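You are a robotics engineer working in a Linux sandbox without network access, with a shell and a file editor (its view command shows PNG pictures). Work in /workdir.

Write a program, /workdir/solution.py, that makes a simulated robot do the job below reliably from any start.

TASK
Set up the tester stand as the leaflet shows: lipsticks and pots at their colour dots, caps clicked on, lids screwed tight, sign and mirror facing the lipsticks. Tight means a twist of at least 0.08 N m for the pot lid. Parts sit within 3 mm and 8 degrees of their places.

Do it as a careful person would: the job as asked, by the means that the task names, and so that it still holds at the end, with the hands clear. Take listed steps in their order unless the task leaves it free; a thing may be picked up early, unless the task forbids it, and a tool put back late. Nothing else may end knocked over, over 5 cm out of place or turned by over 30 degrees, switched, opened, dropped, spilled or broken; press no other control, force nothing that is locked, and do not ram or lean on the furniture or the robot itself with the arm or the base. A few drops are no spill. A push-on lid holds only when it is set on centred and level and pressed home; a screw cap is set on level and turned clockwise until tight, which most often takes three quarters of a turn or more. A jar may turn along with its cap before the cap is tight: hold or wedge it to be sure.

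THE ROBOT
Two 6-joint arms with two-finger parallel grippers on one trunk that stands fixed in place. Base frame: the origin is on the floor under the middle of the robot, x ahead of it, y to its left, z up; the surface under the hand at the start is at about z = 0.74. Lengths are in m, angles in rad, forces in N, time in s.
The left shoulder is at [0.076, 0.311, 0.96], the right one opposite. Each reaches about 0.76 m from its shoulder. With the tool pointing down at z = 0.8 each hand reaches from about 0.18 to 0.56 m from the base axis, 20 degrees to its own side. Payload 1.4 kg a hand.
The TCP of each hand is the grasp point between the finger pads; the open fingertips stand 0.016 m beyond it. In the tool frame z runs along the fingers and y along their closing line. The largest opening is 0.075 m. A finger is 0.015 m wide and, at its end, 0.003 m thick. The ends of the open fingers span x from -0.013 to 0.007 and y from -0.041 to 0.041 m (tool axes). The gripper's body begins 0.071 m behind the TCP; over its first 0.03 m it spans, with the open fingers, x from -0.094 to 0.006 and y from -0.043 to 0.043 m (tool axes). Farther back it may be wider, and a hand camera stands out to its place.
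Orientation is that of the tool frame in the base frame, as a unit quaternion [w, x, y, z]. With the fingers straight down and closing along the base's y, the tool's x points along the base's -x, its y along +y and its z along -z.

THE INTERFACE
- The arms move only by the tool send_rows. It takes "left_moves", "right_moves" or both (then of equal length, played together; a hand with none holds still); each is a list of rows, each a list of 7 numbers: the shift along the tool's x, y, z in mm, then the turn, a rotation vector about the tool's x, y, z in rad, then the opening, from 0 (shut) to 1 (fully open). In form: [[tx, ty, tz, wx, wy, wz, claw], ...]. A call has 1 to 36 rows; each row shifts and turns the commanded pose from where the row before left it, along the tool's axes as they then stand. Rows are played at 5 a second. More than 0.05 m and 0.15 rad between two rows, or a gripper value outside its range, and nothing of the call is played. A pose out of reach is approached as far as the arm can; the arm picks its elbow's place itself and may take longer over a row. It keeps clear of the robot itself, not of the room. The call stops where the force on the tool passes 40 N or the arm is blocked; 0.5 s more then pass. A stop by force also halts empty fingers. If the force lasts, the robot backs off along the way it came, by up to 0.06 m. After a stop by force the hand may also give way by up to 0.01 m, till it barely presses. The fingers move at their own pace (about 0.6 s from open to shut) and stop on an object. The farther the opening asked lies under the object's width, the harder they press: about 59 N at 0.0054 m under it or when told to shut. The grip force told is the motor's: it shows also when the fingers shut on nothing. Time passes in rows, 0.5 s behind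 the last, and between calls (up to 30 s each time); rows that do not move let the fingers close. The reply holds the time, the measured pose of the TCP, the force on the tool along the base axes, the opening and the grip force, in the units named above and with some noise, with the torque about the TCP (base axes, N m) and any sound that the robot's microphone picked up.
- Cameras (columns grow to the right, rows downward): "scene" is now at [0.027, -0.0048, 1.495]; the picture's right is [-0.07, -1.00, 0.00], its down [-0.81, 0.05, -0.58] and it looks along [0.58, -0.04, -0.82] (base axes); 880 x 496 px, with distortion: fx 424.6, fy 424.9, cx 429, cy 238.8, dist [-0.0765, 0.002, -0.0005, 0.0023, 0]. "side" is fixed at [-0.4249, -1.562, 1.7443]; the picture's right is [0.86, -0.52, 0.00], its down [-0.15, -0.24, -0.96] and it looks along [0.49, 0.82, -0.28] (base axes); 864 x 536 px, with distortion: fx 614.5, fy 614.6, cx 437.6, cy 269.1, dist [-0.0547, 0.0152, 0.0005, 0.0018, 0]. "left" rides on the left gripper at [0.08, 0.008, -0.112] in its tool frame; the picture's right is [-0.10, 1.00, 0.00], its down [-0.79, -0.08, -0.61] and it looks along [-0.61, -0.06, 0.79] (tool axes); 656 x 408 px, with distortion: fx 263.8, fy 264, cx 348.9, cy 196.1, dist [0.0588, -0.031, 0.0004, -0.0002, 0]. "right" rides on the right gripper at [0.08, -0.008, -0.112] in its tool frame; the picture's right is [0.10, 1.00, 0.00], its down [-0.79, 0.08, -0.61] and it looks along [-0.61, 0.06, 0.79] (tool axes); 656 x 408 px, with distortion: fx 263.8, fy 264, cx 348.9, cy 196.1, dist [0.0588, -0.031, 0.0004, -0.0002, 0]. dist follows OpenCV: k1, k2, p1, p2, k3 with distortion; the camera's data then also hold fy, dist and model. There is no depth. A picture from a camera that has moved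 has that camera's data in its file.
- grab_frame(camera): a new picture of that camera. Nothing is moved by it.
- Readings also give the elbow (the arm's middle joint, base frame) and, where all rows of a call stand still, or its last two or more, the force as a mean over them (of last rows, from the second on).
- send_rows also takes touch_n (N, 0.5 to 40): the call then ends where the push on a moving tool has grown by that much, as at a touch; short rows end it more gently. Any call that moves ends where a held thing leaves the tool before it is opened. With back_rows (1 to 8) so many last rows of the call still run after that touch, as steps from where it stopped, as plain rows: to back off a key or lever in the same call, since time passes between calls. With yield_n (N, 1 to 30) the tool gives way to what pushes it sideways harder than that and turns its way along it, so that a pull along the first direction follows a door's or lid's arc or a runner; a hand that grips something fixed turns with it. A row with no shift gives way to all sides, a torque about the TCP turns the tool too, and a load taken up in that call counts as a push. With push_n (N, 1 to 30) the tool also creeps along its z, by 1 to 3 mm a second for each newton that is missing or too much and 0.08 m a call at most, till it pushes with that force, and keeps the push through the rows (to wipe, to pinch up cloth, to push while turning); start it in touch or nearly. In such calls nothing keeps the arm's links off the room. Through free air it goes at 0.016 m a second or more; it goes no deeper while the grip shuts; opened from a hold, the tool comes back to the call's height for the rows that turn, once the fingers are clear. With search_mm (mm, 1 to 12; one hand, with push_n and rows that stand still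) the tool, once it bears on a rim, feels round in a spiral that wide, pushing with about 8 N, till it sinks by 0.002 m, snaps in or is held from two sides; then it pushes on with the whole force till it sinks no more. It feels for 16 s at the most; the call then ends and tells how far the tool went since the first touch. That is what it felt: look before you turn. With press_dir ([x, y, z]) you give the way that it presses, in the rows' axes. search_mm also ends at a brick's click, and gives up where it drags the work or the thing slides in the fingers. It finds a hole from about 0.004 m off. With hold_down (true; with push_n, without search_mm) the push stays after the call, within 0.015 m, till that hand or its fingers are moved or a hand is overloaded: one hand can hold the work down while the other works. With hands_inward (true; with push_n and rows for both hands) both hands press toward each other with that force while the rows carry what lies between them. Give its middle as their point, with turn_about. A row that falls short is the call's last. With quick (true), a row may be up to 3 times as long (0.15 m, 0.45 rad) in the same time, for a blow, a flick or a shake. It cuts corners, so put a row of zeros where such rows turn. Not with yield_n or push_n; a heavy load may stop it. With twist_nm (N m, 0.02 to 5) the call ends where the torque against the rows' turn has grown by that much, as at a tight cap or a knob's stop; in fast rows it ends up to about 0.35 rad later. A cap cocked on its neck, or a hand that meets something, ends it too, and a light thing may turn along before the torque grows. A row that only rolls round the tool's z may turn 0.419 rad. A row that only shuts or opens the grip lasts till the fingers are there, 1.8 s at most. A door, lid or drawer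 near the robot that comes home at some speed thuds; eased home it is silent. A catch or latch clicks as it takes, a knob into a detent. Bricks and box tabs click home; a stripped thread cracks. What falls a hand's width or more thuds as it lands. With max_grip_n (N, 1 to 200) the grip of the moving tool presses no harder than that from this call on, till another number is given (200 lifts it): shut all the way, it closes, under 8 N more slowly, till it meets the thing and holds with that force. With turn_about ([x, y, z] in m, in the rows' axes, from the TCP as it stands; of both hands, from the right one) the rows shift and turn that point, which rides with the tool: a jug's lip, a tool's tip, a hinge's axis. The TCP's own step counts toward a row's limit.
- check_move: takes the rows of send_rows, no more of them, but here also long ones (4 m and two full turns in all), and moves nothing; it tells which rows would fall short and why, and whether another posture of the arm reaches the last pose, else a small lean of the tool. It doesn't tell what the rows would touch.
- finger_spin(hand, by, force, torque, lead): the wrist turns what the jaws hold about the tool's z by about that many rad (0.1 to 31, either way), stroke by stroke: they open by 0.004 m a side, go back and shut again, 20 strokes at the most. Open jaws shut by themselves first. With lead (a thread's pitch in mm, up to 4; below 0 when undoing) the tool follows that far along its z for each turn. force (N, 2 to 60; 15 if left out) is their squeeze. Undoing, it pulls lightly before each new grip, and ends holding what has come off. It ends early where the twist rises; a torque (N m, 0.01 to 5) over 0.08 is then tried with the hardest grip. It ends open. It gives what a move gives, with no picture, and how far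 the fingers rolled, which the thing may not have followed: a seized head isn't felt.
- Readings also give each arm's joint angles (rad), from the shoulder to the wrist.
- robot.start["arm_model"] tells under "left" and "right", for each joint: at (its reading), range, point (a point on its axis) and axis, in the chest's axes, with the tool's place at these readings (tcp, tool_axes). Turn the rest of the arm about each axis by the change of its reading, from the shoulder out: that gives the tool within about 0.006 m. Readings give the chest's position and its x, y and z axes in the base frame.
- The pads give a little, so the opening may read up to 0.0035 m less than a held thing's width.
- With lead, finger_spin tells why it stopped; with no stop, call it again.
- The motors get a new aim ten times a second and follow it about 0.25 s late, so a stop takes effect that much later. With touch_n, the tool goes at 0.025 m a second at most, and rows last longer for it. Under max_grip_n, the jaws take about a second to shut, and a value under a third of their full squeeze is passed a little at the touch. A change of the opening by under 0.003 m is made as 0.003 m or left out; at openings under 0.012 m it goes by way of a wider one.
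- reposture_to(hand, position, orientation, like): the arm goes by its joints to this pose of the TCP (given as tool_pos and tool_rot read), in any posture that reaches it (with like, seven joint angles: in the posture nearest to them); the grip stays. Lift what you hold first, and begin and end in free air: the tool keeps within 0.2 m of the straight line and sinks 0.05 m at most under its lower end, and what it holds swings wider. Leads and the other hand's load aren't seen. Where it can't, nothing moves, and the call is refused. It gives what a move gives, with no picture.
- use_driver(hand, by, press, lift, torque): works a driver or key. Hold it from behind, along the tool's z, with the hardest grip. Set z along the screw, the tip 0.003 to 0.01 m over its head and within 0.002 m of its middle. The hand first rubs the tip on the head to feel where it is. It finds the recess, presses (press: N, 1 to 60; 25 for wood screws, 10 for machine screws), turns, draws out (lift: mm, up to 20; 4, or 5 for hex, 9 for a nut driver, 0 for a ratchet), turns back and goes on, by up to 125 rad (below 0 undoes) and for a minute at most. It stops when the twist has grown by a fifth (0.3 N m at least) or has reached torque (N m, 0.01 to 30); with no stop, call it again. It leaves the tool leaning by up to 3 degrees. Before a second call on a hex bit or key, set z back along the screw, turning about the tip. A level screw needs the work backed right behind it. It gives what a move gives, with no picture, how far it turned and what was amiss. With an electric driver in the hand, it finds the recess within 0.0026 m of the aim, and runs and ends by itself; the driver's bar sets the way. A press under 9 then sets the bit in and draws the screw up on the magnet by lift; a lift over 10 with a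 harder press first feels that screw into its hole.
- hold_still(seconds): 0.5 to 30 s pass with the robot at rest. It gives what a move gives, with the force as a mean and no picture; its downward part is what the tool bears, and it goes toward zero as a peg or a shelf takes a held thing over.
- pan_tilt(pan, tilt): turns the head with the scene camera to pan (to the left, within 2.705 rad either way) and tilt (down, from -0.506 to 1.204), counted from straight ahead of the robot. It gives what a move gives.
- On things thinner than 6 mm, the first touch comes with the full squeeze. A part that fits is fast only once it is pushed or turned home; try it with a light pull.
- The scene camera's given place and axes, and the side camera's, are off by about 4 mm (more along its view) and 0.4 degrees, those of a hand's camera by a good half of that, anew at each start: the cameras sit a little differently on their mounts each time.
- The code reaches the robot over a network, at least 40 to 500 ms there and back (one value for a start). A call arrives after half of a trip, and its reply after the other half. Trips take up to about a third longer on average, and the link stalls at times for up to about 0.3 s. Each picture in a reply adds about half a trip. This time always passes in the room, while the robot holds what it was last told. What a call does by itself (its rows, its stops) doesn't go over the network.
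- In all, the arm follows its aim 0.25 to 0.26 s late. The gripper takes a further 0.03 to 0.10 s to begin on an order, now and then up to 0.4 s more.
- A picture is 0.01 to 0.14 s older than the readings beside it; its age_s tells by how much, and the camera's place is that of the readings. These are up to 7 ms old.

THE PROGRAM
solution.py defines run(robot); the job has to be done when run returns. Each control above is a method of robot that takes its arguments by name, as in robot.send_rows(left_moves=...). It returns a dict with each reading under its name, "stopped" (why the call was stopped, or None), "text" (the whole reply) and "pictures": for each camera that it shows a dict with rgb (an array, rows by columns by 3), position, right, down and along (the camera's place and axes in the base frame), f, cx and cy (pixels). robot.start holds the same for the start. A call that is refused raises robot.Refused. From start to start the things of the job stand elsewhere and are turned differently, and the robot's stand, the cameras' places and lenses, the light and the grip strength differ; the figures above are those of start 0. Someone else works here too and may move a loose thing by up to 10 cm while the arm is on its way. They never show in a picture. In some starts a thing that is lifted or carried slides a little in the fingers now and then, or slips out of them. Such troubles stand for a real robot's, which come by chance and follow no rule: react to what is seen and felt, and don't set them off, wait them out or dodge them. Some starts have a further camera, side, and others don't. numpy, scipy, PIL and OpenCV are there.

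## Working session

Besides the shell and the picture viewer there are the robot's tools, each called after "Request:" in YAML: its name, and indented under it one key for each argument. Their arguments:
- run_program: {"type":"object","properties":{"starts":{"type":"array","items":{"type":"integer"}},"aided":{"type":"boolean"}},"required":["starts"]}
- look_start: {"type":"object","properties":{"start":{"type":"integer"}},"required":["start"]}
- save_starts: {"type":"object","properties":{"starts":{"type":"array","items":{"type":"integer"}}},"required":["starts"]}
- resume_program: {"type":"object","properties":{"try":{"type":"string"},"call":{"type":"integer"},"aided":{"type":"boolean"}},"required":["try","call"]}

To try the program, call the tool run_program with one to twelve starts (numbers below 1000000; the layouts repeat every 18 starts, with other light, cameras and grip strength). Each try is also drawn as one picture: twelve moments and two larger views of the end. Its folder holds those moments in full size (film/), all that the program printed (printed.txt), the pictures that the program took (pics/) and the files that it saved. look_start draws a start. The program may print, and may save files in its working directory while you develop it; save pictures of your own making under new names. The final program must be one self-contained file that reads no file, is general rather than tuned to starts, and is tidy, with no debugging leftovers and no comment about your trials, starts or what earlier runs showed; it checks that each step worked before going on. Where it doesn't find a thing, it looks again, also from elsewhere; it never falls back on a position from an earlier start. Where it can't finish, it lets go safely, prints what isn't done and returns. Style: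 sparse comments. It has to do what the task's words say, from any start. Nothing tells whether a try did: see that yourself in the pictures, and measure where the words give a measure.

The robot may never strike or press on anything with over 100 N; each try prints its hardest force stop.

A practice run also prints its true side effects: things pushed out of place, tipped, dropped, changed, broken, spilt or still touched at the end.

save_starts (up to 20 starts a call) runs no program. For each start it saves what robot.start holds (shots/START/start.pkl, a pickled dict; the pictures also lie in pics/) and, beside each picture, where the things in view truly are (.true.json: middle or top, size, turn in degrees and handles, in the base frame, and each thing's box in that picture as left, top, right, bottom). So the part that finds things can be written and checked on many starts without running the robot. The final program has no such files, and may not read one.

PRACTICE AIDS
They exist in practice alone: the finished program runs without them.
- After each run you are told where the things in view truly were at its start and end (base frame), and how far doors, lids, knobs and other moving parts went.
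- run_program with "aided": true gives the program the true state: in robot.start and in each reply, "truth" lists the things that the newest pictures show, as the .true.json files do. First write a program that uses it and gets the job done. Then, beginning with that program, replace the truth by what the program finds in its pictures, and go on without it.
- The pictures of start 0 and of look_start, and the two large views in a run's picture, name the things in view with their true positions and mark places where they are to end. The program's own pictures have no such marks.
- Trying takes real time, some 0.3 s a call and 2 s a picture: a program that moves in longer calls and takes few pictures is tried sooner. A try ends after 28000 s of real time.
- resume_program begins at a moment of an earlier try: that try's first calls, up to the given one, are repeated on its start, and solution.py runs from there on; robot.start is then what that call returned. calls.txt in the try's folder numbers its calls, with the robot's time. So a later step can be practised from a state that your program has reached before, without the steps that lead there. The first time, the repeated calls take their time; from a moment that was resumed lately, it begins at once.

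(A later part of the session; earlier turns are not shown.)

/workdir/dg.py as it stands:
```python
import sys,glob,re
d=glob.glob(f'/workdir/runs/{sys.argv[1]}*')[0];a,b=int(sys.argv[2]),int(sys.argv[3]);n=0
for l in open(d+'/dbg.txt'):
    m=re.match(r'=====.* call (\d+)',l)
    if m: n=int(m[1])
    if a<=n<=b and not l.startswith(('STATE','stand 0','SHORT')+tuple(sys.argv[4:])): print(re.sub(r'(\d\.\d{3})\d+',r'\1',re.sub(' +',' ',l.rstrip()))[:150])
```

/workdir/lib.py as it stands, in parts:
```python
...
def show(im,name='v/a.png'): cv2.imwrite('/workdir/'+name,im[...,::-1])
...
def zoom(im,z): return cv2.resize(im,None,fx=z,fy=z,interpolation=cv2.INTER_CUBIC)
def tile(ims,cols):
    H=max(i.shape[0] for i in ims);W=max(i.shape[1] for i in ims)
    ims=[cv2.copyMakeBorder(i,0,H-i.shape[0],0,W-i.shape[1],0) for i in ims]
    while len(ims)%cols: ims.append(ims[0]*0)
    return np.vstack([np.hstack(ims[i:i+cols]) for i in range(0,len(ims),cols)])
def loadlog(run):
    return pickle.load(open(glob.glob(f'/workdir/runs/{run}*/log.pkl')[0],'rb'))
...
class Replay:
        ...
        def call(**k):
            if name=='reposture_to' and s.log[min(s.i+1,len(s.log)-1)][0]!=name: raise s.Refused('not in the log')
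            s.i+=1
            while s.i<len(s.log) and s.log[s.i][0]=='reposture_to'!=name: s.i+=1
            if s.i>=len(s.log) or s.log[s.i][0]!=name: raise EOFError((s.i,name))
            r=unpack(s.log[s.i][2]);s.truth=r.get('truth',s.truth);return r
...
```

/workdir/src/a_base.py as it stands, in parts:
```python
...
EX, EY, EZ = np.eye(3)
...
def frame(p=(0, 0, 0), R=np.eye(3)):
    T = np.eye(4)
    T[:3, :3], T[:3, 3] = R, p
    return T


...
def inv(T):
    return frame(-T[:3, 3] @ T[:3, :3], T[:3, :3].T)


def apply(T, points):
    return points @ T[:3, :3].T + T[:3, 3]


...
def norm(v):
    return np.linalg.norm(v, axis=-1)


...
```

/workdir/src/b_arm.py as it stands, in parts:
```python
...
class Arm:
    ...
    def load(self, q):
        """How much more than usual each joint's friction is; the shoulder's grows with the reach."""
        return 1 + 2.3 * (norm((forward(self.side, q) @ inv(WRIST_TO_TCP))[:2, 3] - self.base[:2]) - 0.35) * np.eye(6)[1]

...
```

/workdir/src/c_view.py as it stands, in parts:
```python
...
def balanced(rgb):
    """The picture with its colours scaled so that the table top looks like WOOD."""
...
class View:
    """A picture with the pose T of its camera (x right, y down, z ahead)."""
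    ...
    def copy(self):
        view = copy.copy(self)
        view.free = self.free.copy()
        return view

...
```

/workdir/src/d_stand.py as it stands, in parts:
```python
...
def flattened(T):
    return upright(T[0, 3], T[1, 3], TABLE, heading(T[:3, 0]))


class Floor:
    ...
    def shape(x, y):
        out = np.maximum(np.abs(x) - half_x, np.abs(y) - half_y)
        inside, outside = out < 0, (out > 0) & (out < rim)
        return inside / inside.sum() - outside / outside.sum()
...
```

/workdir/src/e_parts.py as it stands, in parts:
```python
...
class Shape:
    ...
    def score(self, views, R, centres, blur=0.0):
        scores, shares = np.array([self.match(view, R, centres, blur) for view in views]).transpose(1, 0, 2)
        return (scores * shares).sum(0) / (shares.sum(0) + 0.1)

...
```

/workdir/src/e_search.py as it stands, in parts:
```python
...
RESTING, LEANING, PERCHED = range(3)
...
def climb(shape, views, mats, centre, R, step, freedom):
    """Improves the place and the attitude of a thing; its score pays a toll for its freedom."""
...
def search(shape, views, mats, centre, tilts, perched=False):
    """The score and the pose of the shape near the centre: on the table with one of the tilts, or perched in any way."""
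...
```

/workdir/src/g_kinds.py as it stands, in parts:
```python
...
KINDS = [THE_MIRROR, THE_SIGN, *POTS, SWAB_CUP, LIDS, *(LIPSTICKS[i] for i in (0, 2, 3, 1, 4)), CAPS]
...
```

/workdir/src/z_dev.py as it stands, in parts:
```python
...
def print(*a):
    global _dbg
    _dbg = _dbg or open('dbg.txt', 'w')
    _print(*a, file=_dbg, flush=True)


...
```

```bash
cd /workdir; python3 sm.py 042 | cut -c1-1500; sed -n '/stand off/,$p' runs/042_start9/dbg.txt | head -30 | cut -c1-200
```

```text
042_start0 [NOTE steps (0, 2)] blu98 [NOTE DROP blue pot at [34. 12. 80.]] [!in fit: the arm was stopped: dropped] [!arm was stopped: dropped@117] <0.17,-1.2> <0.36,7.4> yel140 [STOPPED 151 stopped (right hand): the held thing left the tool; the commanded po] [NOTE DROP yellow pot at [-30.  12.  64.]] [!in fit: the arm was stopped: dropped] [!arm was stopped: dropped@160] gre207 [NOTE DROP green pot at [-95.  12.  67.]] [!in fit: the arm was stopped: dropped] [!arm was stopped: dropped@227] <0.27,7.3> swa258 swa274 [NOTE DROP swab cup at [101.  11.  85.]] [!in fit: the arm was stopped: dropped] [!arm was stopped: dropped@297] <0.16,-0.> swa344 swa364 swa390 swa406 [Not done:] [cpu 114 calls 436]

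042_start1 [NOTE steps (0, 2)] blu82 [NOTE DROP blue pot at [129.  98. 100.]] [!in fit: the arm was stopped on its way: dropped] [!arm was stopped on its way: dropped@99] blu117 yel142 [STOPPED 152 stopped in row 5 (right hand): the held thing left the tool; the com] [Traceback (most recent@last):] [ZeroDivisionError: float division by zero] [cpu 43 calls 154]

042_start12 [NOTE steps (0, 2)] [STOPPED 62 stopped in row 19 (right hand): the held thing left the tool; the com] blu98 [NOTE DROP blue pot at [201. 122.  97.]] [!in fit: the arm was stopped on its way: dropped] [!arm was stopped on its way: dropped@115] yel133 [STOPPED 144 stopped in row 6 (right hand): the held thing left the tool; the com] [NOTE DROP yellow pot at [135. 122.  94.]] [!in fit: the arm was stopped on its way: dropped] [!arm was stopped on its way: dropped@149] yel167 [!yellow pot gone@173] yel186 gre211 [SOUND 222 heard: thud] [NOTE DROP green pot at [ 94. 134. 120.]] [!in fit: the arm was stopped on its way: dropped] [!arm was stopped on its way: dropped@226] gre244 blu269 blu285 swa311 [NOTE DROP swab cup at [124. 172. 139.]] [!in fit: the arm was stopped on its way: dropped] [!arm was stopped on its way: dropped@326] swa344 swa364 swa389 [Not done:] [cpu 95 calls 420]

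042_start16 [NOTE steps (0, 1)] blu82 yel108 gre133 [STOPPED 144 stopped in row 6 (right hand): the held thing left the tool; the com] [!in fit: the arm was stopped on its way: stopped in row 6 (right hand): the held] [!arm was stopped on its way: stopped in row 6 (right hand): the held thing left ] gre164 [STOPPED 175 stopped in row 26 (right hand): the held thing left the tool; the co] [!arm was stopped on its way: stopped in row 26 (right hand): the held thing left] gre193 lid219 [NOTE DROP lid at [-107.    8.   82.]] [!in fit: the arm was stopped: dropped] [!arm was stopped: dropped@240] lid259 [RETRY]x4 [!in fit: the lid does not find its thread] [RETRY]x4 [!in fit: the lid does not find its thread] [!lid does not find its thread@358] lid383 [RETRY]x4 [!in fit: the lid does not find its thread] [RETRY]x4 [!in fit: the lid does not find its thread] [!lid does not find its thread@482] lid507 [RETRY]x4 [!in fit: the lid does not find its thread] [RETRY]x4 [!in fit: the lid does not find its thread] [!lid does not find its thread@606] [NOTE budget] [Not done: lid; lid; lid] [cpu 77 calls 634]

042_start3 [NOTE steps (0, 1)] blu82 [RETRY] yel115 [RETRY]x5 [!in fit: the yellow pot does not go in] [RETRY] gre184 lid209 [NOTE DROP lid at [ 89. 123.  85.]] [!in fit: the arm was stopped on its way: dropped] [!arm was stopped on its way: dropped@225] lid243 lid310 [NOTE DROP lid at [ 78. 114.  93.]] [!in fit: the arm was stopped on its way: dropped] [!arm was stopped on its way: dropped@327] lid345 [!lid does not get tight@493] [!lid does not get tight@629] [!lid does not get tight@766] [!lid does not get tight@905] [!lid does not get tight@1041] [!lid does not get tight@1178] [!lid does not get tight@1316] [!lid does not get tight@1452] [!lid does not get tight@1599] [!lid does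 not get tight@1735] [Not done: lid] [cpu 92 calls 1740]

042_start4 [NOTE steps (3,)] pur86 [NOTE DROP purple lipstick at [ 49. -52.  61.]] [!in fit: the arm was stopped: dropped] [!arm was stopped: dropped@112] pin130 [NOTE DROP pink lipstick at [-44.  10.  94.]] [!in fit: the arm was stopped on its way: dropped] [!arm was stopped on its way: dropped@146] <0.08,-1.7> <0.14,-10.4> <0.09,-1.2> ora192 [NOTE DROP orange lipstick at [-48. -52.  73.]] [!in fit: the arm was stopped: dropped] [!arm was stopped: dropped@211] <0.08,-2.5> <0.1,-1.7> <0.22,-5.> <0.08,0.9> <0.1,-3.9> <0.05,1.4> ora262 [RETRY] [NOTE slid] [RETRY]x2 [NOTE slid] [RETRY]x2 [!in fit: the orange lipstick does not go in] [NOTE slid] [RETRY]x5 [!in fit: the orange lipstick does not go in] [!orange lipstick does not go in@347] <0.08,-0.8> <0.11,-3.3> <0.08,0.1> <0.09,-1.5> <0.04,0.5> ora406 ora426 ora450 [RETRY]x2 [NOTE slid] [RETRY]x3 [!in fit: the orange lipstick does not go in] [RETRY]x5 [!in fit: the orange lipstick does not go in] [!orange lipstick does not go in@532] <0.1,2.4> <0.24,-5.6> <0.09,-1.5> ora585 ora605 ora630 [NOTE slid] [RETRY]x5 [!in fit: the orange lipstick does not go in] [NOTE slid] [RETRY]x5 [!in fit: the orange lipstick does not go in] [!orange lipstick does not go in@715] <0.1,1.3> <0.09,-2.6> <0.09,-1.4> [NOTE budget] [Not done: red lipstick; pink lipstick; purple lipstick; brown lipstick] [cpu 314 calls 777]

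042_start5 [NOTE steps (0, 1)] blu98 yel124 [RETRY] gre156 lid181 [NOTE DROP lid at [-114.   -5.   85.]] [!lid is not on its pot@215] <0.11,2.2> <0.06,-0.4> <0.14,0.3> <0.15,-0.6> <0.06,-0.7> <0.12,0.5> <0.07,-1.5> lid270 lid343 [NOTE DROP lid at [-51.  -8.  79.]] [!in fit: the arm was stopped: dropped] [!arm was stopped: dropped@365] lid459 [!lid gone@468] <0.12,0.6> <0.08,0.2> lid511 lid535 lid555 [NOTE DROP lid at [265.  36.  89.]] [!in fit: the arm was stopped on its way: dropped] [!arm was stopped on its way: dropped@572] lid590 [Not done:] [cpu 105 calls 662]

042_start7 [NOTE steps (3,)] bro82 bro99 bro115 [NOTE DROP brown lipstick at [117. -53.  90.]] [!in fit: the arm was stopped on its way: dropped] [!arm was stopped on its way: dropped@132] pur150 [NOTE DROP purple lipstick at [ 69. -57.  84.]] [!in fit: the arm was stopped on its way: dropped] [!arm was stopped on its way: dropped@166] <0.08,0.7> <0.12,2.8> pin212 pin228 [NOTE slid] [NOTE DROP pink lipstick at [ 15. -55.  60.]] [SOUND 247 heard: thud] [RETRY] [Traceback (most recent@last):] [ZeroDivisionError: float division by zero] [cpu 94 calls 250]

042_start9 [NOTE steps (3,)] [Traceback (most recent@last):] [cpu 33 calls 88]

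stand off [0.0505 0.2036 0.     0.     0.     0.0038]
stand grip right 1.4930640867358953 [0.0351 0.012  0.0381] 20.00000000000001 0.0462
stand 0.82 [-1.   2.6 -0.5 -0.7  1.  -0.6]
moving
stand 0.79 [ 0.5 -0.  -0.4  0.6 -0.2  2.1]
stand 0.69 [ 0.3 -2.4 -1.3 -0.8 -0.2  1.8]
the grip missed the stand
stand off [0.0505 0.2037 0.     0.     0.     0.0032]
stand grip right 1.49262140029241 [0.0351 0.012  0.0381] 20.00000000000001 0.0462
stand 0.84 [-0.   2.1 -0.5 -0.5 -0.2 -1.1]
stand 0.74 [-0.3 -1.4 -0.3 -0.3 -2.4  2.1]
stand 0.72 [ 0.4 -0.  -1.5 -0.5 -0.6  0.3]
the grip missed the stand
Traceback (most recent call last):
  File "solution.py", line 2403, in run
    _run(rec)
    ~~~~^^^^^
  File "solution.py", line 2347, in run
    job.bring_stand()
    ~~~~~~~~~~~~~~~^^
  File "solution.py", line 2125, in bring_stand
    self.locate_stand()
    ~~~~~~~~~~~~~~~~~^^
  File "solution.py", line 1421, in locate_stand
    raise Setback("the stand is not to be seen")
<run_path>.Setback: the stand is not to be seen

cpu 33 calls 88
```

```bash
cd /workdir && python3 dg.py 042_start16 133 164 | head -40; python3 - <<'EOF'
from lib import *
for run,c in (('042_start16',144),('042_start16',175),('042_start1',152),('042_start0',151),('042_start12',144),('042_start12',62)):
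    log=loadlog(run if run!='042_start1' else '042_start1/../042_start1')
    for i in range(c-3,c+1):
        n,k,r=log[i]
        if 'right_gripper_width' in r: print(run,i,n,len(k.get('right_moves',[])),k.get('max_grip_n'),r['clock'],r['right_tool_pos'],r['right_gripper_width'],r['right_gripper_force'],r['right_force'],(r['stopped'] or '')[:30])
EOF
```

```text
===== green pot right call 133 288.4
spot 1 green pot 0.61 0.62 [ 0. -1. 0.] 0
take green pot 0.62 True lean 0.0 skew 0.0 0.05 0.023
sharpen 0.52 1.0 [ 0.707 -0.772 0.188 ]
sharpen 0.46 1.0 [ 0.129 0.233 -0.081]
miss [ 0.8 1.5 1. -1.8 3. 9.4]
width 0.035 26.5
hold 0.39 [-0.8 -0. -0.1 -0. 1.4 -0. ]
 tip 0.14 [-0.7 -0.7 0. ] 0.0
STOPPED 144 stopped in row 6 (right hand): the held thing left the tool; the commanded pose is now the measured one
SETBACK in fit: the arm was stopped on its way: stopped in row 6 (right hand): the held thing left the tool; the commanded pose is now the measured on
SETBACK the arm was stopped on its way: stopped in row 6 (right hand): the held thing left the tool; the commanded pose is now the measured one call 1
found mirror 0.46 [ 0.655 -0.415 0.796] [0. 0. 1.]
found green pot 0.56 [ 0.354 -0.383 0.757] [0.98 0.2 0. ]
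found swab cup 0.46 [ 0.72 -0.268 0.776] [ 0.69 -0.07 0.72]
found lid 0.63 [ 0.575 -0.308 0.752] [0. 0. 1.]
found lid 0.62 [ 0.552 -0.38 0.752] [0. 0. 1.]
found lid 0.62 [ 0.574 -0.472 0.752] [0. 0. 1.]
===== green pot right call 164 353.3
spot 1 green pot 0.59 0.46 [-1. -1. 0.] 0
take green pot 3.02 False lean 55.0 skew 0.0 0.043 0.034
sharpen 0.55 1.0 [ 0.375 1.123 -0.087]
sharpen 0.52 0.92 [-0.297 -0.381 -0.056]
miss [-0.4 0. 0.9 0.6 -1.9 -0.9]
width 0.027 28.8
hold 0.59 [ 1.4 0.1 0.7 0.2 -0.9 0. ]
STOPPED 175 stopped in row 26 (right hand): the held thing left the tool; the commanded pose is now the measured one
SETBACK the arm was stopped on its way: stopped in row 26 (right hand): the held thing left the tool; the commanded pose is now the measured one call 
found mirror 0.47 [ 0.654 -0.415 0.796 ] [0. 0. 1.]
found green pot 0.61 [ 0.336 -0.408 0.757] [0. 0. 1.]
found swab cup 0.47 [ 0.721 -0.267 0.774] [ 0.76 -0.06 0.64]
found lid 0.56 [ 0.553 -0.38 0.752] [0. 0. 1.]
found lid 0.53 [ 0.577 -0.472 0.752] [0. 0. 1.]
found lid 0.53 [ 0.576 -0.307 0.752] [0. 0. 1.]
042_start16 141 send_rows 1 30 300.8 [0.475, -0.447, 0.7796] 0.0354 26.5 [1.4, 0.5, 4.2] 
042_start16 143 send_rows 5 None 302.9 [0.4739, -0.4466, 0.7957] 0.0354 26.4 [1.2, 0.6, -3.5] 
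042_start16 144 send_rows 25 None 305.4 [0.5025, -0.3526, 0.8623] 0.0054 0.1 [0.4, 0.4, 0.9] stopped in row 6 (right hand):
042_start16 172 send_rows 1 30 369.6 [0.3724, -0.3779, 0.7611] 0.0272 28.8 [0.7, 0.9, 2.7] 
042_start16 174 send_rows 4 None 371.5 [0.3749, -0.3782, 0.7765] 0.0272 28.3 [7.0, -0.6, -3.4] 
042_start16 175 send_rows 28 None 377.7 [0.3433, -0.401, 0.8187] 0.0 0.1 [1.2, -0.4, 2.8] stopped in row 26 (right hand)
042_start1 150 send_rows 11 None 315.8 [0.3264, -0.3753, 0.9002] 0.0751 0.0 [-0.4, -0.4, 2.2] 
042_start1 152 send_rows 27 None 322.4 [0.4614, -0.4126, 0.9022] 0.0751 0.0 [-7.1, 0.7, -1.2] 
042_start0 148 send_rows 1 30 317.3 [0.4602, -0.272, 0.7755] 0.0352 29.3 [-0.9, -1.8, 1.2] 
042_start0 150 send_rows 4 None 318.9 [0.4606, -0.2723, 0.7913] 0.0362 0.1 [0.1, 0.1, -2.0] 
042_start0 151 reposture_to 0 None 319.6 [0.4607, -0.2725, 0.7928] 0.0272 27.8 [0.9, -0.1, -0.9] stopped (right hand): the held
042_start12 141 send_rows 1 30 354.0 [0.4797, -0.2858, 0.7776] 0.0354 25.7 [0.6, -0.9, 4.2] 
042_start12 143 send_rows 5 None 356.6 [0.4791, -0.286, 0.7952] 0.0354 25.6 [-1.2, -0.3, -4.0] 
042_start12 144 send_rows 12 None 360.0 [0.462, -0.1807, 0.8342] 0.0 12.5 [-0.4, 0.5, 0.2] stopped in row 6 (right hand):
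042_start12 60 send_rows 1 200 151.2 [0.509, -0.1355, 0.7786] 0.0264 55.0 [0.4, -1.0, 5.0] 
042_start12 61 send_rows 5 None 153.2 [0.5084, -0.136, 0.7822] 0.0264 55.0 [-3.3, -0.7, -9.3] 
042_start12 62 send_rows 24 None 158.5 [0.3379, -0.058, 0.799] 0.0 40.6 [-0.6, 0.1, 0.2] stopped in row 19 (right hand)
```

```bash
cd /workdir && python3 - <<'EOF'
from lib import *
log=loadlog('042_start9')
for i in range(50,len(log)):
    n,k,r=log[i]
    if n=='send_rows' and 'right_moves' in k: print(i,len(k['right_moves']),k['right_moves'][-1][6],k.get('max_grip_n'),r['right_tool_pos'],r['right_gripper_width'],r['right_gripper_force'],r['right_force'],(r['stopped'] or '')[:30])
    else: print(i,n,k.get('camera'))
EOF
cat pv.py
```

```text
50 12 1.0 None [0.5549, -0.3118, 0.8933] 0.075 0.0 [-3.4, 0.5, 0.7] 
51 grab_frame right
52 15 1.0 None [0.5558, -0.3928, 0.8896] 0.075 0.1 [8.3, -0.1, 0.8] 
53 grab_frame right
54 26 0.7733333333333334 None [0.5527, -0.127, 0.8094] 0.058 0.1 [-8.1, -2.4, -0.9] 
55 grab_frame right
56 4 0.7733333333333334 None [0.563, -0.1222, 0.7996] 0.058 0.1 [-0.7, -0.2, 1.3] 
57 grab_frame right
58 1 0.7733333333333334 None [0.5613, -0.1226, 0.797] 0.058 0.2 [-3.3, -1.1, 0.4] 
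59 grab_frame right
60 4 0.7733333333333334 None [0.5582, -0.1231, 0.7901] 0.058 0.2 [6.9, 0.4, 9.7] 
61 grab_frame right
62 1 0.0 200 [0.569, -0.1206, 0.7893] 0.0 40.1 [-1.5, -1.0, 5.6] 
63 4 0.0 None [0.5687, -0.1206, 0.7891] 0.0 40.0 [4.6, 1.1, 10.5] 
64 2 0.0 None [0.5695, -0.1207, 0.7898] 0.0 39.7 [5.8, 2.0, 4.2] 
65 1 0.7733333333333334 200 [0.566, -0.1193, 0.7907] 0.0578 0.0 [3.1, 1.5, 2.9] 
66 5 0.7733333333333334 None [0.5656, -0.1221, 0.8072] 0.0584 0.1 [-0.5, 0.0, -2.1] 
67 reposture_to None
68 25 0.7733333333333334 None [0.2426, -0.5068, 0.9696] 0.0584 0.1 [2.9, -1.4, 1.6] 
69 grab_frame scene
70 25 0.7733333333333334 None [0.5521, -0.1243, 0.813] 0.0584 0.1 [-2.6, -0.8, 1.7] 
71 grab_frame right
72 4 0.7733333333333334 None [0.5566, -0.1263, 0.7932] 0.0584 0.0 [1.5, 1.2, 2.5] 
73 grab_frame right
74 5 0.7733333333333334 None [0.5597, -0.1258, 0.7911] 0.0586 0.1 [7.9, 3.2, 2.0] 
75 grab_frame right
76 1 0.0 200 [0.5592, -0.1255, 0.7843] 0.0 42.7 [1.3, 0.2, -0.3] 
77 3 0.0 None [0.5597, -0.125, 0.7777] 0.0 42.0 [-0.8, 0.6, 2.2] 
78 1 0.0 None [0.5602, -0.1251, 0.777] 0.0 42.6 [-4.6, -0.6, 0.3] 
79 1 0.7733333333333334 200 [0.5543, -0.1254, 0.7775] 0.0271 0.0 [-0.4, -0.2, 2.4] 
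80 6 0.7733333333333334 None [0.5489, -0.1364, 0.7864] 0.0271 0.0 [0.9, 1.1, -11.2] 
81 reposture_to None
82 28 0.7733333333333334 None [0.2408, -0.5075, 0.95] 0.0271 0.1 [3.2, -4.1, -9.7] 
83 grab_frame scene
84 pan_tilt None
85 grab_frame scene
86 pan_tilt None
87 grab_frame scene
from lib import *
log=loadlog(sys.argv[1]);ims=[]
for a in sys.argv[2:]:
    lo,hi=(map(int,a.split('-')) if '-' in a else (int(a),int(a)))
    for i in range(lo,min(hi+1,len(log))):
        if log[i][0]=='grab_frame':
            im=cv2.imdecode(list(log[i][2]['pictures'].values())[0]['rgb'],-1);cv2.putText(im,str(i),(5,20),0,.7,(0,255,255),2);ims.append(im)
show(tile(ims,2 if len(ims)<5 else 3))
```

```bash
cd /workdir && python3 dg.py 042_start0 98 257 found sharpen miss width hold | cut -c1-130 | head -60; ls runs/042_start0 runs/042_start0/film | head -40
```

```text
===== blue pot right call 98 212.1
spot 1 blue pot 0.64 0.63 [ 0. -1. 0.] 0
take blue pot 0.79 True lean 0.0 skew 0.0 0.05 0.023
 tip 0.14 [-0.7 -0.7 0. ] 0.0
NOTE DROP blue pot at [34. 12. 80.]
SETBACK in fit: the arm was stopped: dropped
SETBACK the arm was stopped: dropped call 117
seated blue pot 0.17 [-0.1 0. -1.2] [0. 0.]
seated blue pot 0.27 [0. 0. 0.2] [-0. 0.001]
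seated blue pot 0.36 [-0.3 0. 7.4] [-0.002 0.003]
===== yellow pot right call 140 306.4
spot 1 yellow pot 0.51 0.52 [-1. 1. 0.] 0
take yellow pot 0.7 True lean 0.0 skew 0.0 0.05 0.023
 tip 0.14 [-0.7 -0.7 0. ] 0.0
STOPPED 151 stopped (right hand): the held thing left the tool; the commanded pose is now the measured one
NOTE DROP yellow pot at [-30. 12. 64.]
SETBACK in fit: the arm was stopped: dropped
SETBACK the arm was stopped: dropped call 160
seated yellow pot 0.23 [ 0. -0. -0.2] [0. 0.001]
seated yellow pot 0.18 [-0.1 -0.1 1.3] [-0. 0.001]
seated yellow pot 0.22 [ 0. -0.1 0.1] [ 0. -0.001]
perched yellow pot [(np.float64(0.46), array([ 0.34 , -0.016, 0.781])), (np.float64(0.48), array([ 0.34 , -0.016, 0.782])), (np.fl
===== green pot right call 207 426.5
spot 1 green pot 0.61 0.61 [0. 2. 0.] 0
take green pot 0.83 True lean 0.0 skew 0.0 0.05 0.023
 tip 0.14 [-0.7 -0.7 0. ] 0.0
NOTE DROP green pot at [-95. 12. 67.]
SETBACK in fit: the arm was stopped: dropped
SETBACK the arm was stopped: dropped call 227
seated green pot 0.22 [ 0.2 -0.1 3. ] [-0. -0.001]
seated green pot 0.43 [0.1 0.1 3.8] [-0.001 -0.001]
seated green pot 0.27 [ 0.4 -0. 7.3] [0.001 0. ]
seated yellow pot 0.18 [-0.1 0. -1.9] [-0. 0.]
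seated yellow pot 0.28 [-0.1 0.1 1.9] [0.001 0.001]
seated yellow pot 0.3 [-0.1 0.4 -0.7] [ 0.002 -0.001]
runs/042_start0:
c0098.state
c0140.state
c0207.state
c0258.state
c0344.state
c0432.state
calls.txt
dbg.txt
film
film.png
fits.pkl
log.pkl
pics
printed.txt
solution.py
views.pkl

runs/042_start0/film:
00_0s.png
01_40s.png
02_86s.png
03_143s.png
04_184s.png
05_236s.png
06_329s.png
07_407s.png
08_571s.png
09_764s.png
10_857s.png
11_913s.png
```

```bash
cd /workdir && cat > cr.py <<'EOF'
from lib import *
# cr.py RUN call[:x,y,w,h] ... crops
log=loadlog(sys.argv[1]);ims=[]
for a in sys.argv[2:]:
    c,_,b=a.partition(':');i=int(c)
    while log[i][0]!='grab_frame': i+=1
    im=cv2.imdecode(list(log[i][2]['pictures'].values())[0]['rgb'],-1)
    if b: x,y,w,h=map(int,b.split(','));im=zoom(im[y:y+h,x:x+w],440/w)
    im=im.copy();cv2.putText(im,str(i),(5,20),0,.7,(0,255,255),2);ims.append(im)
show(tile(ims,min(len(ims),3 if ims[0].shape[1]<500 else 2)))
EOF
python3 - <<'EOF'
from lib import *
log=loadlog('042_start0');print([i for i in range(225,262) if log[i][0]=='grab_frame'],len(log))
EOF
python3 cr.py 042_start0 247:200,20,300,220 249:200,20,300,220 251:200,20,300,220
```

```text
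[230, 232, 234, 236, 238, 240, 242, 245, 246, 248, 251, 252, 255, 258, 260] 436
```

View /workdir/v/a.png

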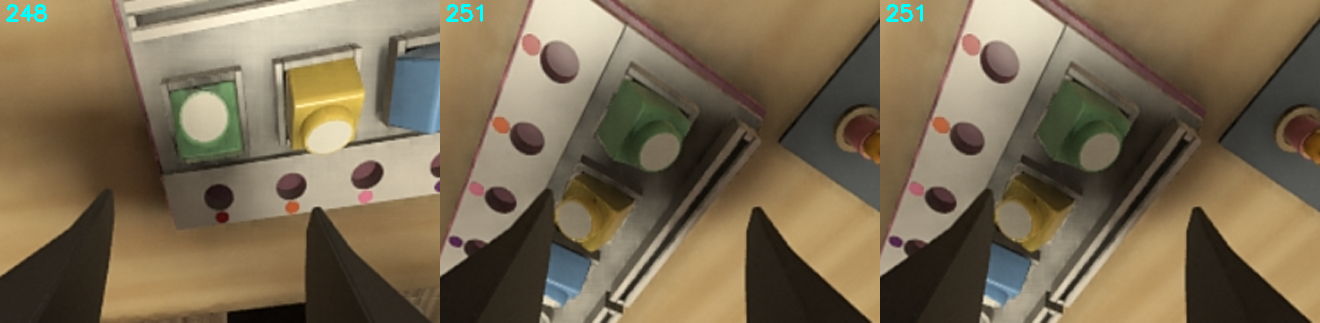

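```bash
cd /workdir && cat > t34.py <<'EOF'
from lib import *
def fitviews(run,who):
    d=glob.glob(f'/workdir/runs/{run}')[0];log=pickle.load(open(d+'/log.pkl','rb'));f=open(d+'/fits.pkl','rb');out=[]
    while 1:
        try: x=pickle.load(f)
        except EOFError: break
        if x['who']!=who: continue
        out.append(x)
    groups=[list(g) for k,g in itertools.groupby(out,key=lambda x:(x['call'],x['name']))]
    for g in groups:
        c=g[0]['call'];grabs=[i for i in range(c-14,c+1) if log[i][0]=='grab_frame' and log[i][1]['camera']!='scene'];vs=[]
        for x in g:
            w=View.__new__(View);w.__dict__.update(x['view']);w.free=cv2.imdecode(x['free'],-1)
            def gap(i):
                r=log[i][2];j=i
                while 'left_tool_pos' not in log[j][2]: j-=1
                h=log[i][1]['camera'];return norm(np.delete(log[j][2][h+'_joint angles'],2)-w.q)-1e-6*i
            i=min(grabs,key=gap);w.rgb=balanced(cv2.imdecode(list(log[i][2]['pictures'].values())[0]['rgb'],-1));w.call=i;w.T0=x['T0'];vs.append(w)
        yield c,g[0]['name'],vs
if __name__=='__main__':
  far=[frame((5,5,0))]
  for run in sys.argv[1:]:
    for c,name,vs in fitviews('042_start'+run,'shows_in'):
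        kind=[k for k in KINDS if k.name==name][0];sh=kind.shape
        S=flattened(vs[-1].T0);S[2,3]=0.74+{'pot':.02,'cup':.02,'lid':.0486,'lipstick':.01}[name.split()[-1]]
        for v in vs: v.T=S@inv(v.T0)@v.T
        t0=time.time();m=apply(S,sh.middle)
        s0=sh.score(vs,S[:3,:3],m[None],.0005)[0]
        centre,R=m,S[:3,:3]
        for step in (.002,.001): s1,centre,R,_=climb(sh,vs,far,centre,R,step,PERCHED)
        s2,T=search(sh,vs,far,m+.004*EZ,(),True)
        d=lambda c,R:'%s %2d'%(((c-m)*1e3).round(0),np.degrees(np.arccos(np.clip(R[2,2],-1,1))))
        print(run,c,name[:10],len(vs),'seat %.2f | climb %.2f'%(s0,s1+.08),d(centre,R),'| search %.2f'%(s2+.08),d(apply(T,sh.middle),T[:3,:3]),'%.1fs'%(time.time()-t0))
EOF
python3 t34.py 0 12 5 4 7 16 3 2>&1 | sed 's/\. / /g;s/\.]/]/g'
```

```text
0 140 blue pot 3 seat 0.26 | climb 0.35 [ 1 -5  4]  5 | search 0.51 [ 0  2 -1] 155 3.1s
0 184 yellow pot 3 seat 0.24 | climb 0.42 [-4 -1  4] 23 | search 0.43 [-4 -1  6] 28 3.1s
0 251 green pot 3 seat 0.30 | climb 0.52 [2 0 6] 25 | search 0.52 [ 0 -1  2] 150 3.1s
0 258 yellow pot 3 seat 0.29 | climb 0.50 [-4  0  4] 17 | search 0.54 [-4  0  5] 27 2.9s
0 321 swab cup 3 seat 0.23 | climb 0.27 [ 0 -5 -2] 11 | search 0.46 [-19 -18 -18] 161 1.0s
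0 432 swab cup 3 seat 0.39 | climb 0.43 [1 0 4]  4 | search 0.43 [ 0 -1  4]  5 1.1s
12 211 yellow pot 3 seat 0.45 | climb 0.47 [2 0 0]  4 | search 0.47 [-3  1  1] 13 3.0s
12 269 green pot 3 seat 0.45 | climb 0.50 [0 2 2]  6 | search 0.49 [0 1 2]  0 3.2s
12 311 blue pot 3 seat 0.50 | climb 0.50 [ 0 -4  3] 11 | search 0.51 [0 0 1]  5 2.9s
12 416 swab cup 3 seat 0.41 | climb 0.42 [-1  0 -1]  5 | search 0.42 [ 0  0 -2]  2 0.8s
5 124 blue pot 3 seat 0.53 | climb 0.57 [0 0 1]  5 | search 0.57 [ 0 -1  2]  2 2.9s
5 156 yellow pot 3 seat 0.43 | climb 0.43 [0 1 2]  8 | search 0.44 [0 0 0]  0 2.9s
5 181 green pot 3 seat 0.50 | climb 0.54 [0 0 2]  2 | search 0.54 [0 0 2]  2 3.0s
5 235 lid 2 seat 0.08 | climb 0.15 [4 5 4]  0 | search 0.47 [35 -5 -6] 47 0.6s
5 242 lid 3 seat 0.17 | climb 0.24 [-2  5 -8]  5 | search 0.32 [ -9   1 -19] 87 0.9s
5 247 lid 3 seat 0.08 | climb 0.12 [ 2 -6 -5]  5 | search 0.17 [-11  19  23] 119 0.7s
5 389 lid 3 seat 0.47 | climb 0.54 [-1  0  6] 10 | search 0.53 [-1 -1  5]  6 0.7s
5 487 lid 2 seat 0.10 | climb 0.13 [-1  8 -3] 12 | search 0.21 [ 1 19 32] 95 0.5s
4 169 pink lipst 3 seat 0.12 | climb 0.16 [-3 -4 -7] 16 | search 0.23 [  0  -1 -20] 59 1.3s
4 235 pink lipst 3 seat 0.14 | climb 0.16 [ 1  1 -5]  2 | search 0.20 [ 13   7 -19] 87 1.2s
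4 241 brown lips 3 seat 0.09 | climb 0.10 [-4 -1 -8] 11 | search 0.15 [-3 10 -3] 122 1.2s
4 377 pink lipst 3 seat 0.15 | climb 0.18 [ -1   0 -10]  2 | search 0.20 [-9 -3 -3] 150 1.1s
4 383 brown lips 3 seat 0.09 | climb 0.10 [-4 -1 -7] 17 | search 0.15 [  0  -1 -20] 59 1.0s
4 562 pink lipst 3 seat 0.15 | climb 0.16 [1 1 0]  6 | search 0.21 [ 13  -2 -22] 81 1.0s
4 745 orange lip 3 seat 0.48 | climb 0.50 [0 1 0]  4 | search 0.50 [0 1 0]  4 1.2s
4 751 pink lipst 3 seat 0.10 | climb 0.12 [0 0 6]  0 | search 0.21 [ 14   4 -17] 87 1.0s
7 189 purple lip 3 seat 0.16 | climb 0.17 [ 1 -2 -4]  2 | search 0.41 [  6   5 -15] 143 1.4s
16 108 blue pot 3 seat 0.50 | climb 0.53 [-1  0  0]  5 | search 0.53 [0 0 0]  5 3.1s
16 133 yellow pot 3 seat 0.40 | climb 0.43 [0 1 1]  0 | search 0.44 [0 0 1]  5 2.9s
16 219 green pot 3 seat 0.53 | climb 0.57 [-1  0  2]  5 | search 0.57 [-1  0  2]  4 2.9s
3 115 blue pot 3 seat 0.53 | climb 0.55 [-1  0 -1]  5 | search 0.56 [-1  0  0]  5 2.7s
3 184 yellow pot 3 seat 0.46 | climb 0.48 [-1  0  1]  8 | search 0.48 [-1  0  2]  5 2.8s
3 209 green pot 3 seat 0.58 | climb 0.62 [0 1 1]  2 | search 0.62 [-1  1  1]  2 2.8s
```

```bash
cd /workdir && python3 dg.py 042_start16 219 300 sharpen miss width | cut -c1-130 | head -24;  python3 dg.py 042_start3 310 400 sharpen miss width found | cut -c1-130 | head -24; python3 cr.py 042_start16 260:230,40,240,180 268:230,100,240,180 631:330,150,300,225; cp v/a.png v/b.png; python3 cr.py 042_start3 346:230,40,240,180 354:230,100,240,180 480:230,60,240,180; python3 -c "
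import cv2,numpy as np
a,b=cv2.imread('/workdir/v/b.png'),cv2.imread('/workdir/v/a.png');cv2.imwrite('/workdir/v/a.png',np.vstack([a,b]))"
```

```text
===== lid right call 219 468.8
spot 1 lid 0.6 0.62 [-2. -1. 0.] 0
take lid 0.32 True lean 0.0 skew 0.0 0.049 0.01
hold 0.43 [-0.4 0. -0. -0. 0.1 -0. ]
hold 0.53 [ 0. -0. -0.1 0. -0.2 0. ]
hold 0.49 [ 0.1 0. -0. -0. -0.2 -0. ]
 hover [ 1.3 -1. 2.7] [ 2. -3. -4.] [ 0.2 -0.6 1.8] 0.033
NOTE DROP lid at [-107. 8. 82.]
SETBACK in fit: the arm was stopped: dropped
SETBACK the arm was stopped: dropped call 240
found mirror 0.48 [ 0.657 -0.416 0.796 ] [0. 0. 1.]
found swab cup 0.47 [ 0.724 -0.267 0.776] [ 0.69 -0.07 0.72]
found lid 0.57 [ 0.576 -0.472 0.752] [0. 0. 1.]
found lid 0.54 [ 0.576 -0.307 0.752] [0. 0. 1.]
found lid 0.42 [0.47 0.2 0.763] [ 0.87 -0.5 0. ]
===== lid right call 259 536.8
spot 1 lid 0.58 0.58 [-1. 0. 0.] 0
take lid 0.38 True lean 0.0 skew 0.0 0.049 0.01
hold 0.32 [-1.3 0. -0. 0. -0. -0. ]
hold 0.44 [-1.5 -0. -0.1 -0. -0.3 0. ]
hold 0.46 [ 0.1 -0. 0. 0. 0. -0. ]
 hover [ 1.4 -0.2 7.3] [ 3. -4. -6.] [-0.9 0.9 5.5] 0.034
 down [ 2.5 -0.5 6.6] [ 6. -5. -9.] [-0.4 2. 9.7] 0.034
 turned [-6.2 2.7 5.1] [ 6. -5. 2709.] [1.7 4.5 4.9] 0.034
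===== lid right call 310 697.0
spot 1 lid 0.62 0.62 [0. 1. 0.] 0
take lid 0.22 True lean 0.0 skew 0.0 0.049 0.01
hold 0.51 [ 0.4 0. 0. -0. -0. -0. ]
NOTE DROP lid at [ 78. 114. 93.]
SETBACK in fit: the arm was stopped on its way: dropped
SETBACK the arm was stopped on its way: dropped call 327
===== lid right call 345 772.0
spot 1 lid 0.57 0.57 [-2. -1. 0.] 0
take lid 0.07 True lean 0.0 skew 0.0 0.049 0.01
hold 0.35 [-3.3 0. -0.2 -0. -0.4 -0. ]
hold 0.31 [ 2.6 0. 0.1 -0. 0.3 -0. ]
hold 0.26 [ 0.1 0. 0. -0. -0. -0. ]
 hover [ 0.1 -0.8 3.1] [-3. 3. -4.] [0.7 0.8 1.8] 0.033
 down [-0.2 -0.5 -2.7] [-4. 2. -1.] [0.3 0.3 4.3] 0.033
 turned [-0.6 -0.2 -2.8] [ -8. 3. 2694.] [3.7 3.3 2.1] 0.033
 gripped [ 0.1 -1.5 -6.1] [-2. 0. -6.] [-0.8 -1.2 1.4] 0.033
 stroke 3.75 15 4 0.033
 gripped [ 0.3 -1.5 -5.2] [ 1. 1. -3.] [ 0.2 -0.6 1. ] 0.033
 stroke 3.75 13 8 0.033
 gripped [-0.1 -0.4 -6.2] [ 2. 6. -3.] [1.2 0.5 1.4] 0.033
 stroke 3.75 14 15 0.033
 gripped [ 0.4 -0.8 -6.4] [-1. 2. -3.] [ 1. -0.5 3.2] 0.033
 stroke 3.75 18 1 0.033
```

View /workdir/v/a.png

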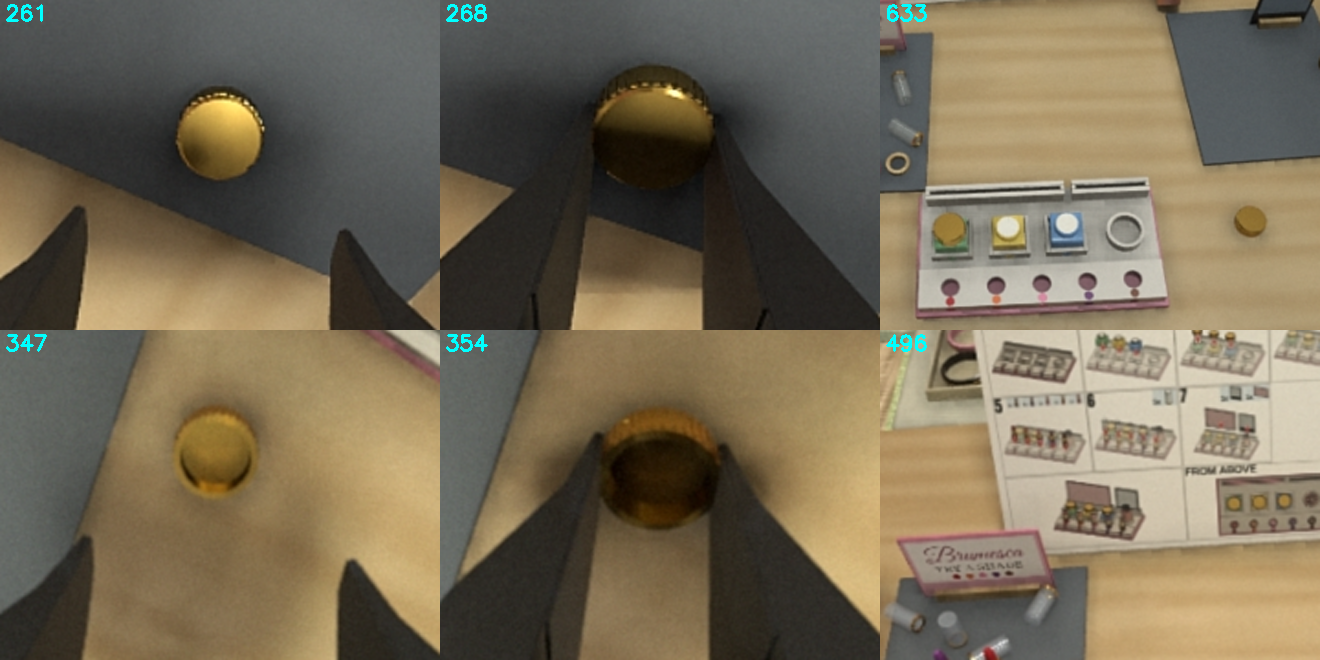

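```bash
cd /workdir && python3 dg.py 042_start4 86 262 sharpen miss width hold "found cap" "found sign" seated | sed 's/np.float64//g;s/array//g' | cut -c1-150 | head -40; python3 cr.py 042_start4 113:300,130,400,300 147:300,130,400,300 212:300,130,400,300; cp v/a.png v/b.png; python3 cr.py 042_start7 133:300,130,400,300 167:300,130,400,300 247:130,50,400,300; python3 -c "
import cv2,numpy as np
a,b=cv2.imread('/workdir/v/b.png'),cv2.imread('/workdir/v/a.png');cv2.imwrite('/workdir/v/a.png',np.vstack([a,b]))"; python3 dg.py 042_start7 115 262 sharpen miss width hold "found cap" "found sign" seated | sed 's/np.float64//g;s/array//g' | cut -c1-150 | head -42
```

```text
===== purple lipstick left call 86 201.3
spot 3 purple lipstick 0.43 0.57 [-6. 12. 0.] 0
take purple lipstick 0.7 True lean 5.0 skew 0.0 0.033 0.023
 tip 0.2 [-0.5 0.9 0. ] 0.0
NOTE DROP purple lipstick at [ 49. -52. 61.]
SETBACK in fit: the arm was stopped: dropped
SETBACK the arm was stopped: dropped call 112
found red lipstick 0.56 [0.528 0.177 0.78 ] [0. 0. 1.]
found pink lipstick 0.49 [0.463 0.133 0.78 ] [0. 0. 1.]
found purple lipstick 0.57 [ 0.23 -0.033 0.749] [-0.98 -0.2 0. ]
found orange lipstick 0.62 [0.362 0.297 0.774] [0. 0. 1.]
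found brown lipstick 0.52 [0.345 0.191 0.774] [0. 0. 1.]
===== pink lipstick left call 130 306.5
spot 1 pink lipstick 0.51 0.51 [-1. 0. 0.] 0
take pink lipstick 0.55 True lean 0.0 skew 0.0 0.033 0.023
 tip 0.2 [-0.6 0.8 0. ] 0.0
NOTE DROP pink lipstick at [-44. 10. 94.]
SETBACK in fit: the arm was stopped on its way: dropped
SETBACK the arm was stopped on its way: dropped call 146
found red lipstick 0.59 [0.527 0.178 0.78 ] [0. 0. 1.]
found purple lipstick 0.52 [ 0.231 -0.033 0.749] [-0.98 -0.2 0. ]
found orange lipstick 0.57 [0.363 0.3 0.774] [0. 0. 1.]
found brown lipstick 0.53 [0.344 0.191 0.774] [0. 0. 1.]
found red lipstick 0.59 [0.527 0.178 0.78 ] [0. 0. 1.]
found purple lipstick 0.55 [ 0.229 -0.033 0.749] [-0.98 -0.2 0. ]
found orange lipstick 0.59 [0.362 0.3 0.774] [0. 0. 1.]
found brown lipstick 0.54 [0.343 0.191 0.774] [0. 0. 1.]
perched pink lipstick [((0.5), ([0.355, 0.066, 0.781])), ((0.5), ([0.355, 0.066, 0.781])), ((0.44), ([0.3
found pink lipstick 0.5 [0.355 0.066 0.781] [-0.98 0.1 -0.17]
===== orange lipstick left call 192 456.7
spot 1 orange lipstick 0.47 0.48 [-1. 1. 0.] 0
take orange lipstick 0.74 True lean 0.0 skew 0.0 0.033 0.023
 tip 0.2 [-0.6 0.8 0. ] 0.0
NOTE DROP orange lipstick at [-48. -52. 73.]
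SETBACK in fit: the arm was stopped: dropped
SETBACK the arm was stopped: dropped call 211
found red lipstick 0.57 [0.528 0.177 0.78 ] [0. 0. 1.]
found purple lipstick 0.51 [ 0.23 -0.033 0.749] [-0.98 -0.2 0. ]
found orange lipstick 0.36 [0.345 0.19 0.774] [0. 0. 1.]
found red lipstick 0.59 [0.528 0.177 0.78 ] [0. 0. 1.]
===== brown lipstick left call 115 247.1
spot 1 brown lipstick 0.51 0.51 [-5. 0. 0.] 0
take brown lipstick 1.51 True lean 0.0 skew 0.0 0.033 0.023
 tip 0.2 [0.9 0.5 0. ] 0.0
NOTE DROP brown lipstick at [117. -53. 90.]
SETBACK in fit: the arm was stopped on its way: dropped
SETBACK the arm was stopped on its way: dropped call 132
found red lipstick 0.55 [0.533 0.227 0.78 ] [0. 0. 1.]
found pink lipstick 0.5 [0.461 0.198 0.78 ] [0. 0. 1.]
found purple lipstick 0.52 [0.533 0.277 0.78 ] [0. 0. 1.]
found orange lipstick 0.59 [0.382 0.246 0.774] [0. 0. 1.]
found brown lipstick 0.32 [ 0.293 -0.18 0.765] [-0.04 0.84 0.54]
===== purple lipstick left call 150 313.4
spot 1 purple lipstick 0.56 0.56 [0. 0. 0.] 0
take purple lipstick 0.71 True lean 5.0 skew 0.0 0.033 0.023
 tip 0.2 [-0.5 0.9 0. ] -0.0
NOTE DROP purple lipstick at [ 69. -57. 84.]
SETBACK in fit: the arm was stopped on its way: dropped
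SETBACK the arm was stopped on its way: dropped call 166
found red lipstick 0.58 [0.532 0.227 0.78 ] [0. 0. 1.]
found pink lipstick 0.54 [0.461 0.198 0.78 ] [0. 0. 1.]
found orange lipstick 0.61 [0.381 0.246 0.774] [0. 0. 1.]
found brown lipstick 0.36 [ 0.293 -0.183 0.764] [-0.09 0.86 0.5 ]
found red lipstick 0.57 [0.533 0.227 0.78 ] [0. 0. 1.]
found pink lipstick 0.55 [0.461 0.198 0.78 ] [0. 0. 1.]
found orange lipstick 0.56 [0.381 0.246 0.774] [0. 0. 1.]
found brown lipstick 0.38 [ 0.289 -0.183 0.764] [0.04 0.86 0.5 ]
perched purple lipstick [((0.59), ([ 0.287, -0.055, 0.775])), ((0.47), ([ 0.292, -0.083, 0.77 ])), ((0.43), ar
found purple lipstick 0.47 [ 0.287 -0.055 0.775] [-0.2 0.98 0. ]
===== pink lipstick left call 212 467.6
spot 1 pink lipstick 0.51 0.51 [0. 0. 0.] 0
take pink lipstick 1.09 False lean 0.0 skew 0.0 0.033 0.023
down [-2.1 -0.5 -1.5 -3.6 4.6 1.2]
===== pink lipstick left call 228 519.1
spot 1 pink lipstick 0.47 0.5 [-2. 1. 0.] 0
take pink lipstick 1.57 True lean 20.0 skew 0.0 0.033 0.023
 tip 0.2 [-0.6 0.8 0. ] 0.0
 touch [ 8.4 -15.9 13.2] [-213. -138. -6.] [-0.8 1.8 8.6] 0.017
NOTE slid
NOTE DROP pink lipstick at [ 15. -55. 60.]
SOUND 247 heard: thud
 shoved [-13.1 24.5 7.2] [-136. -77. 3.] [-0.3 0.4 -0.4] 0.0Traceback (most recent call last):
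  File "/workdir/cr.py", line 6, in <module>
    while log[i][0]!='grab_frame': i+=1
          ~~~^^^
IndexError: list index out of range
```

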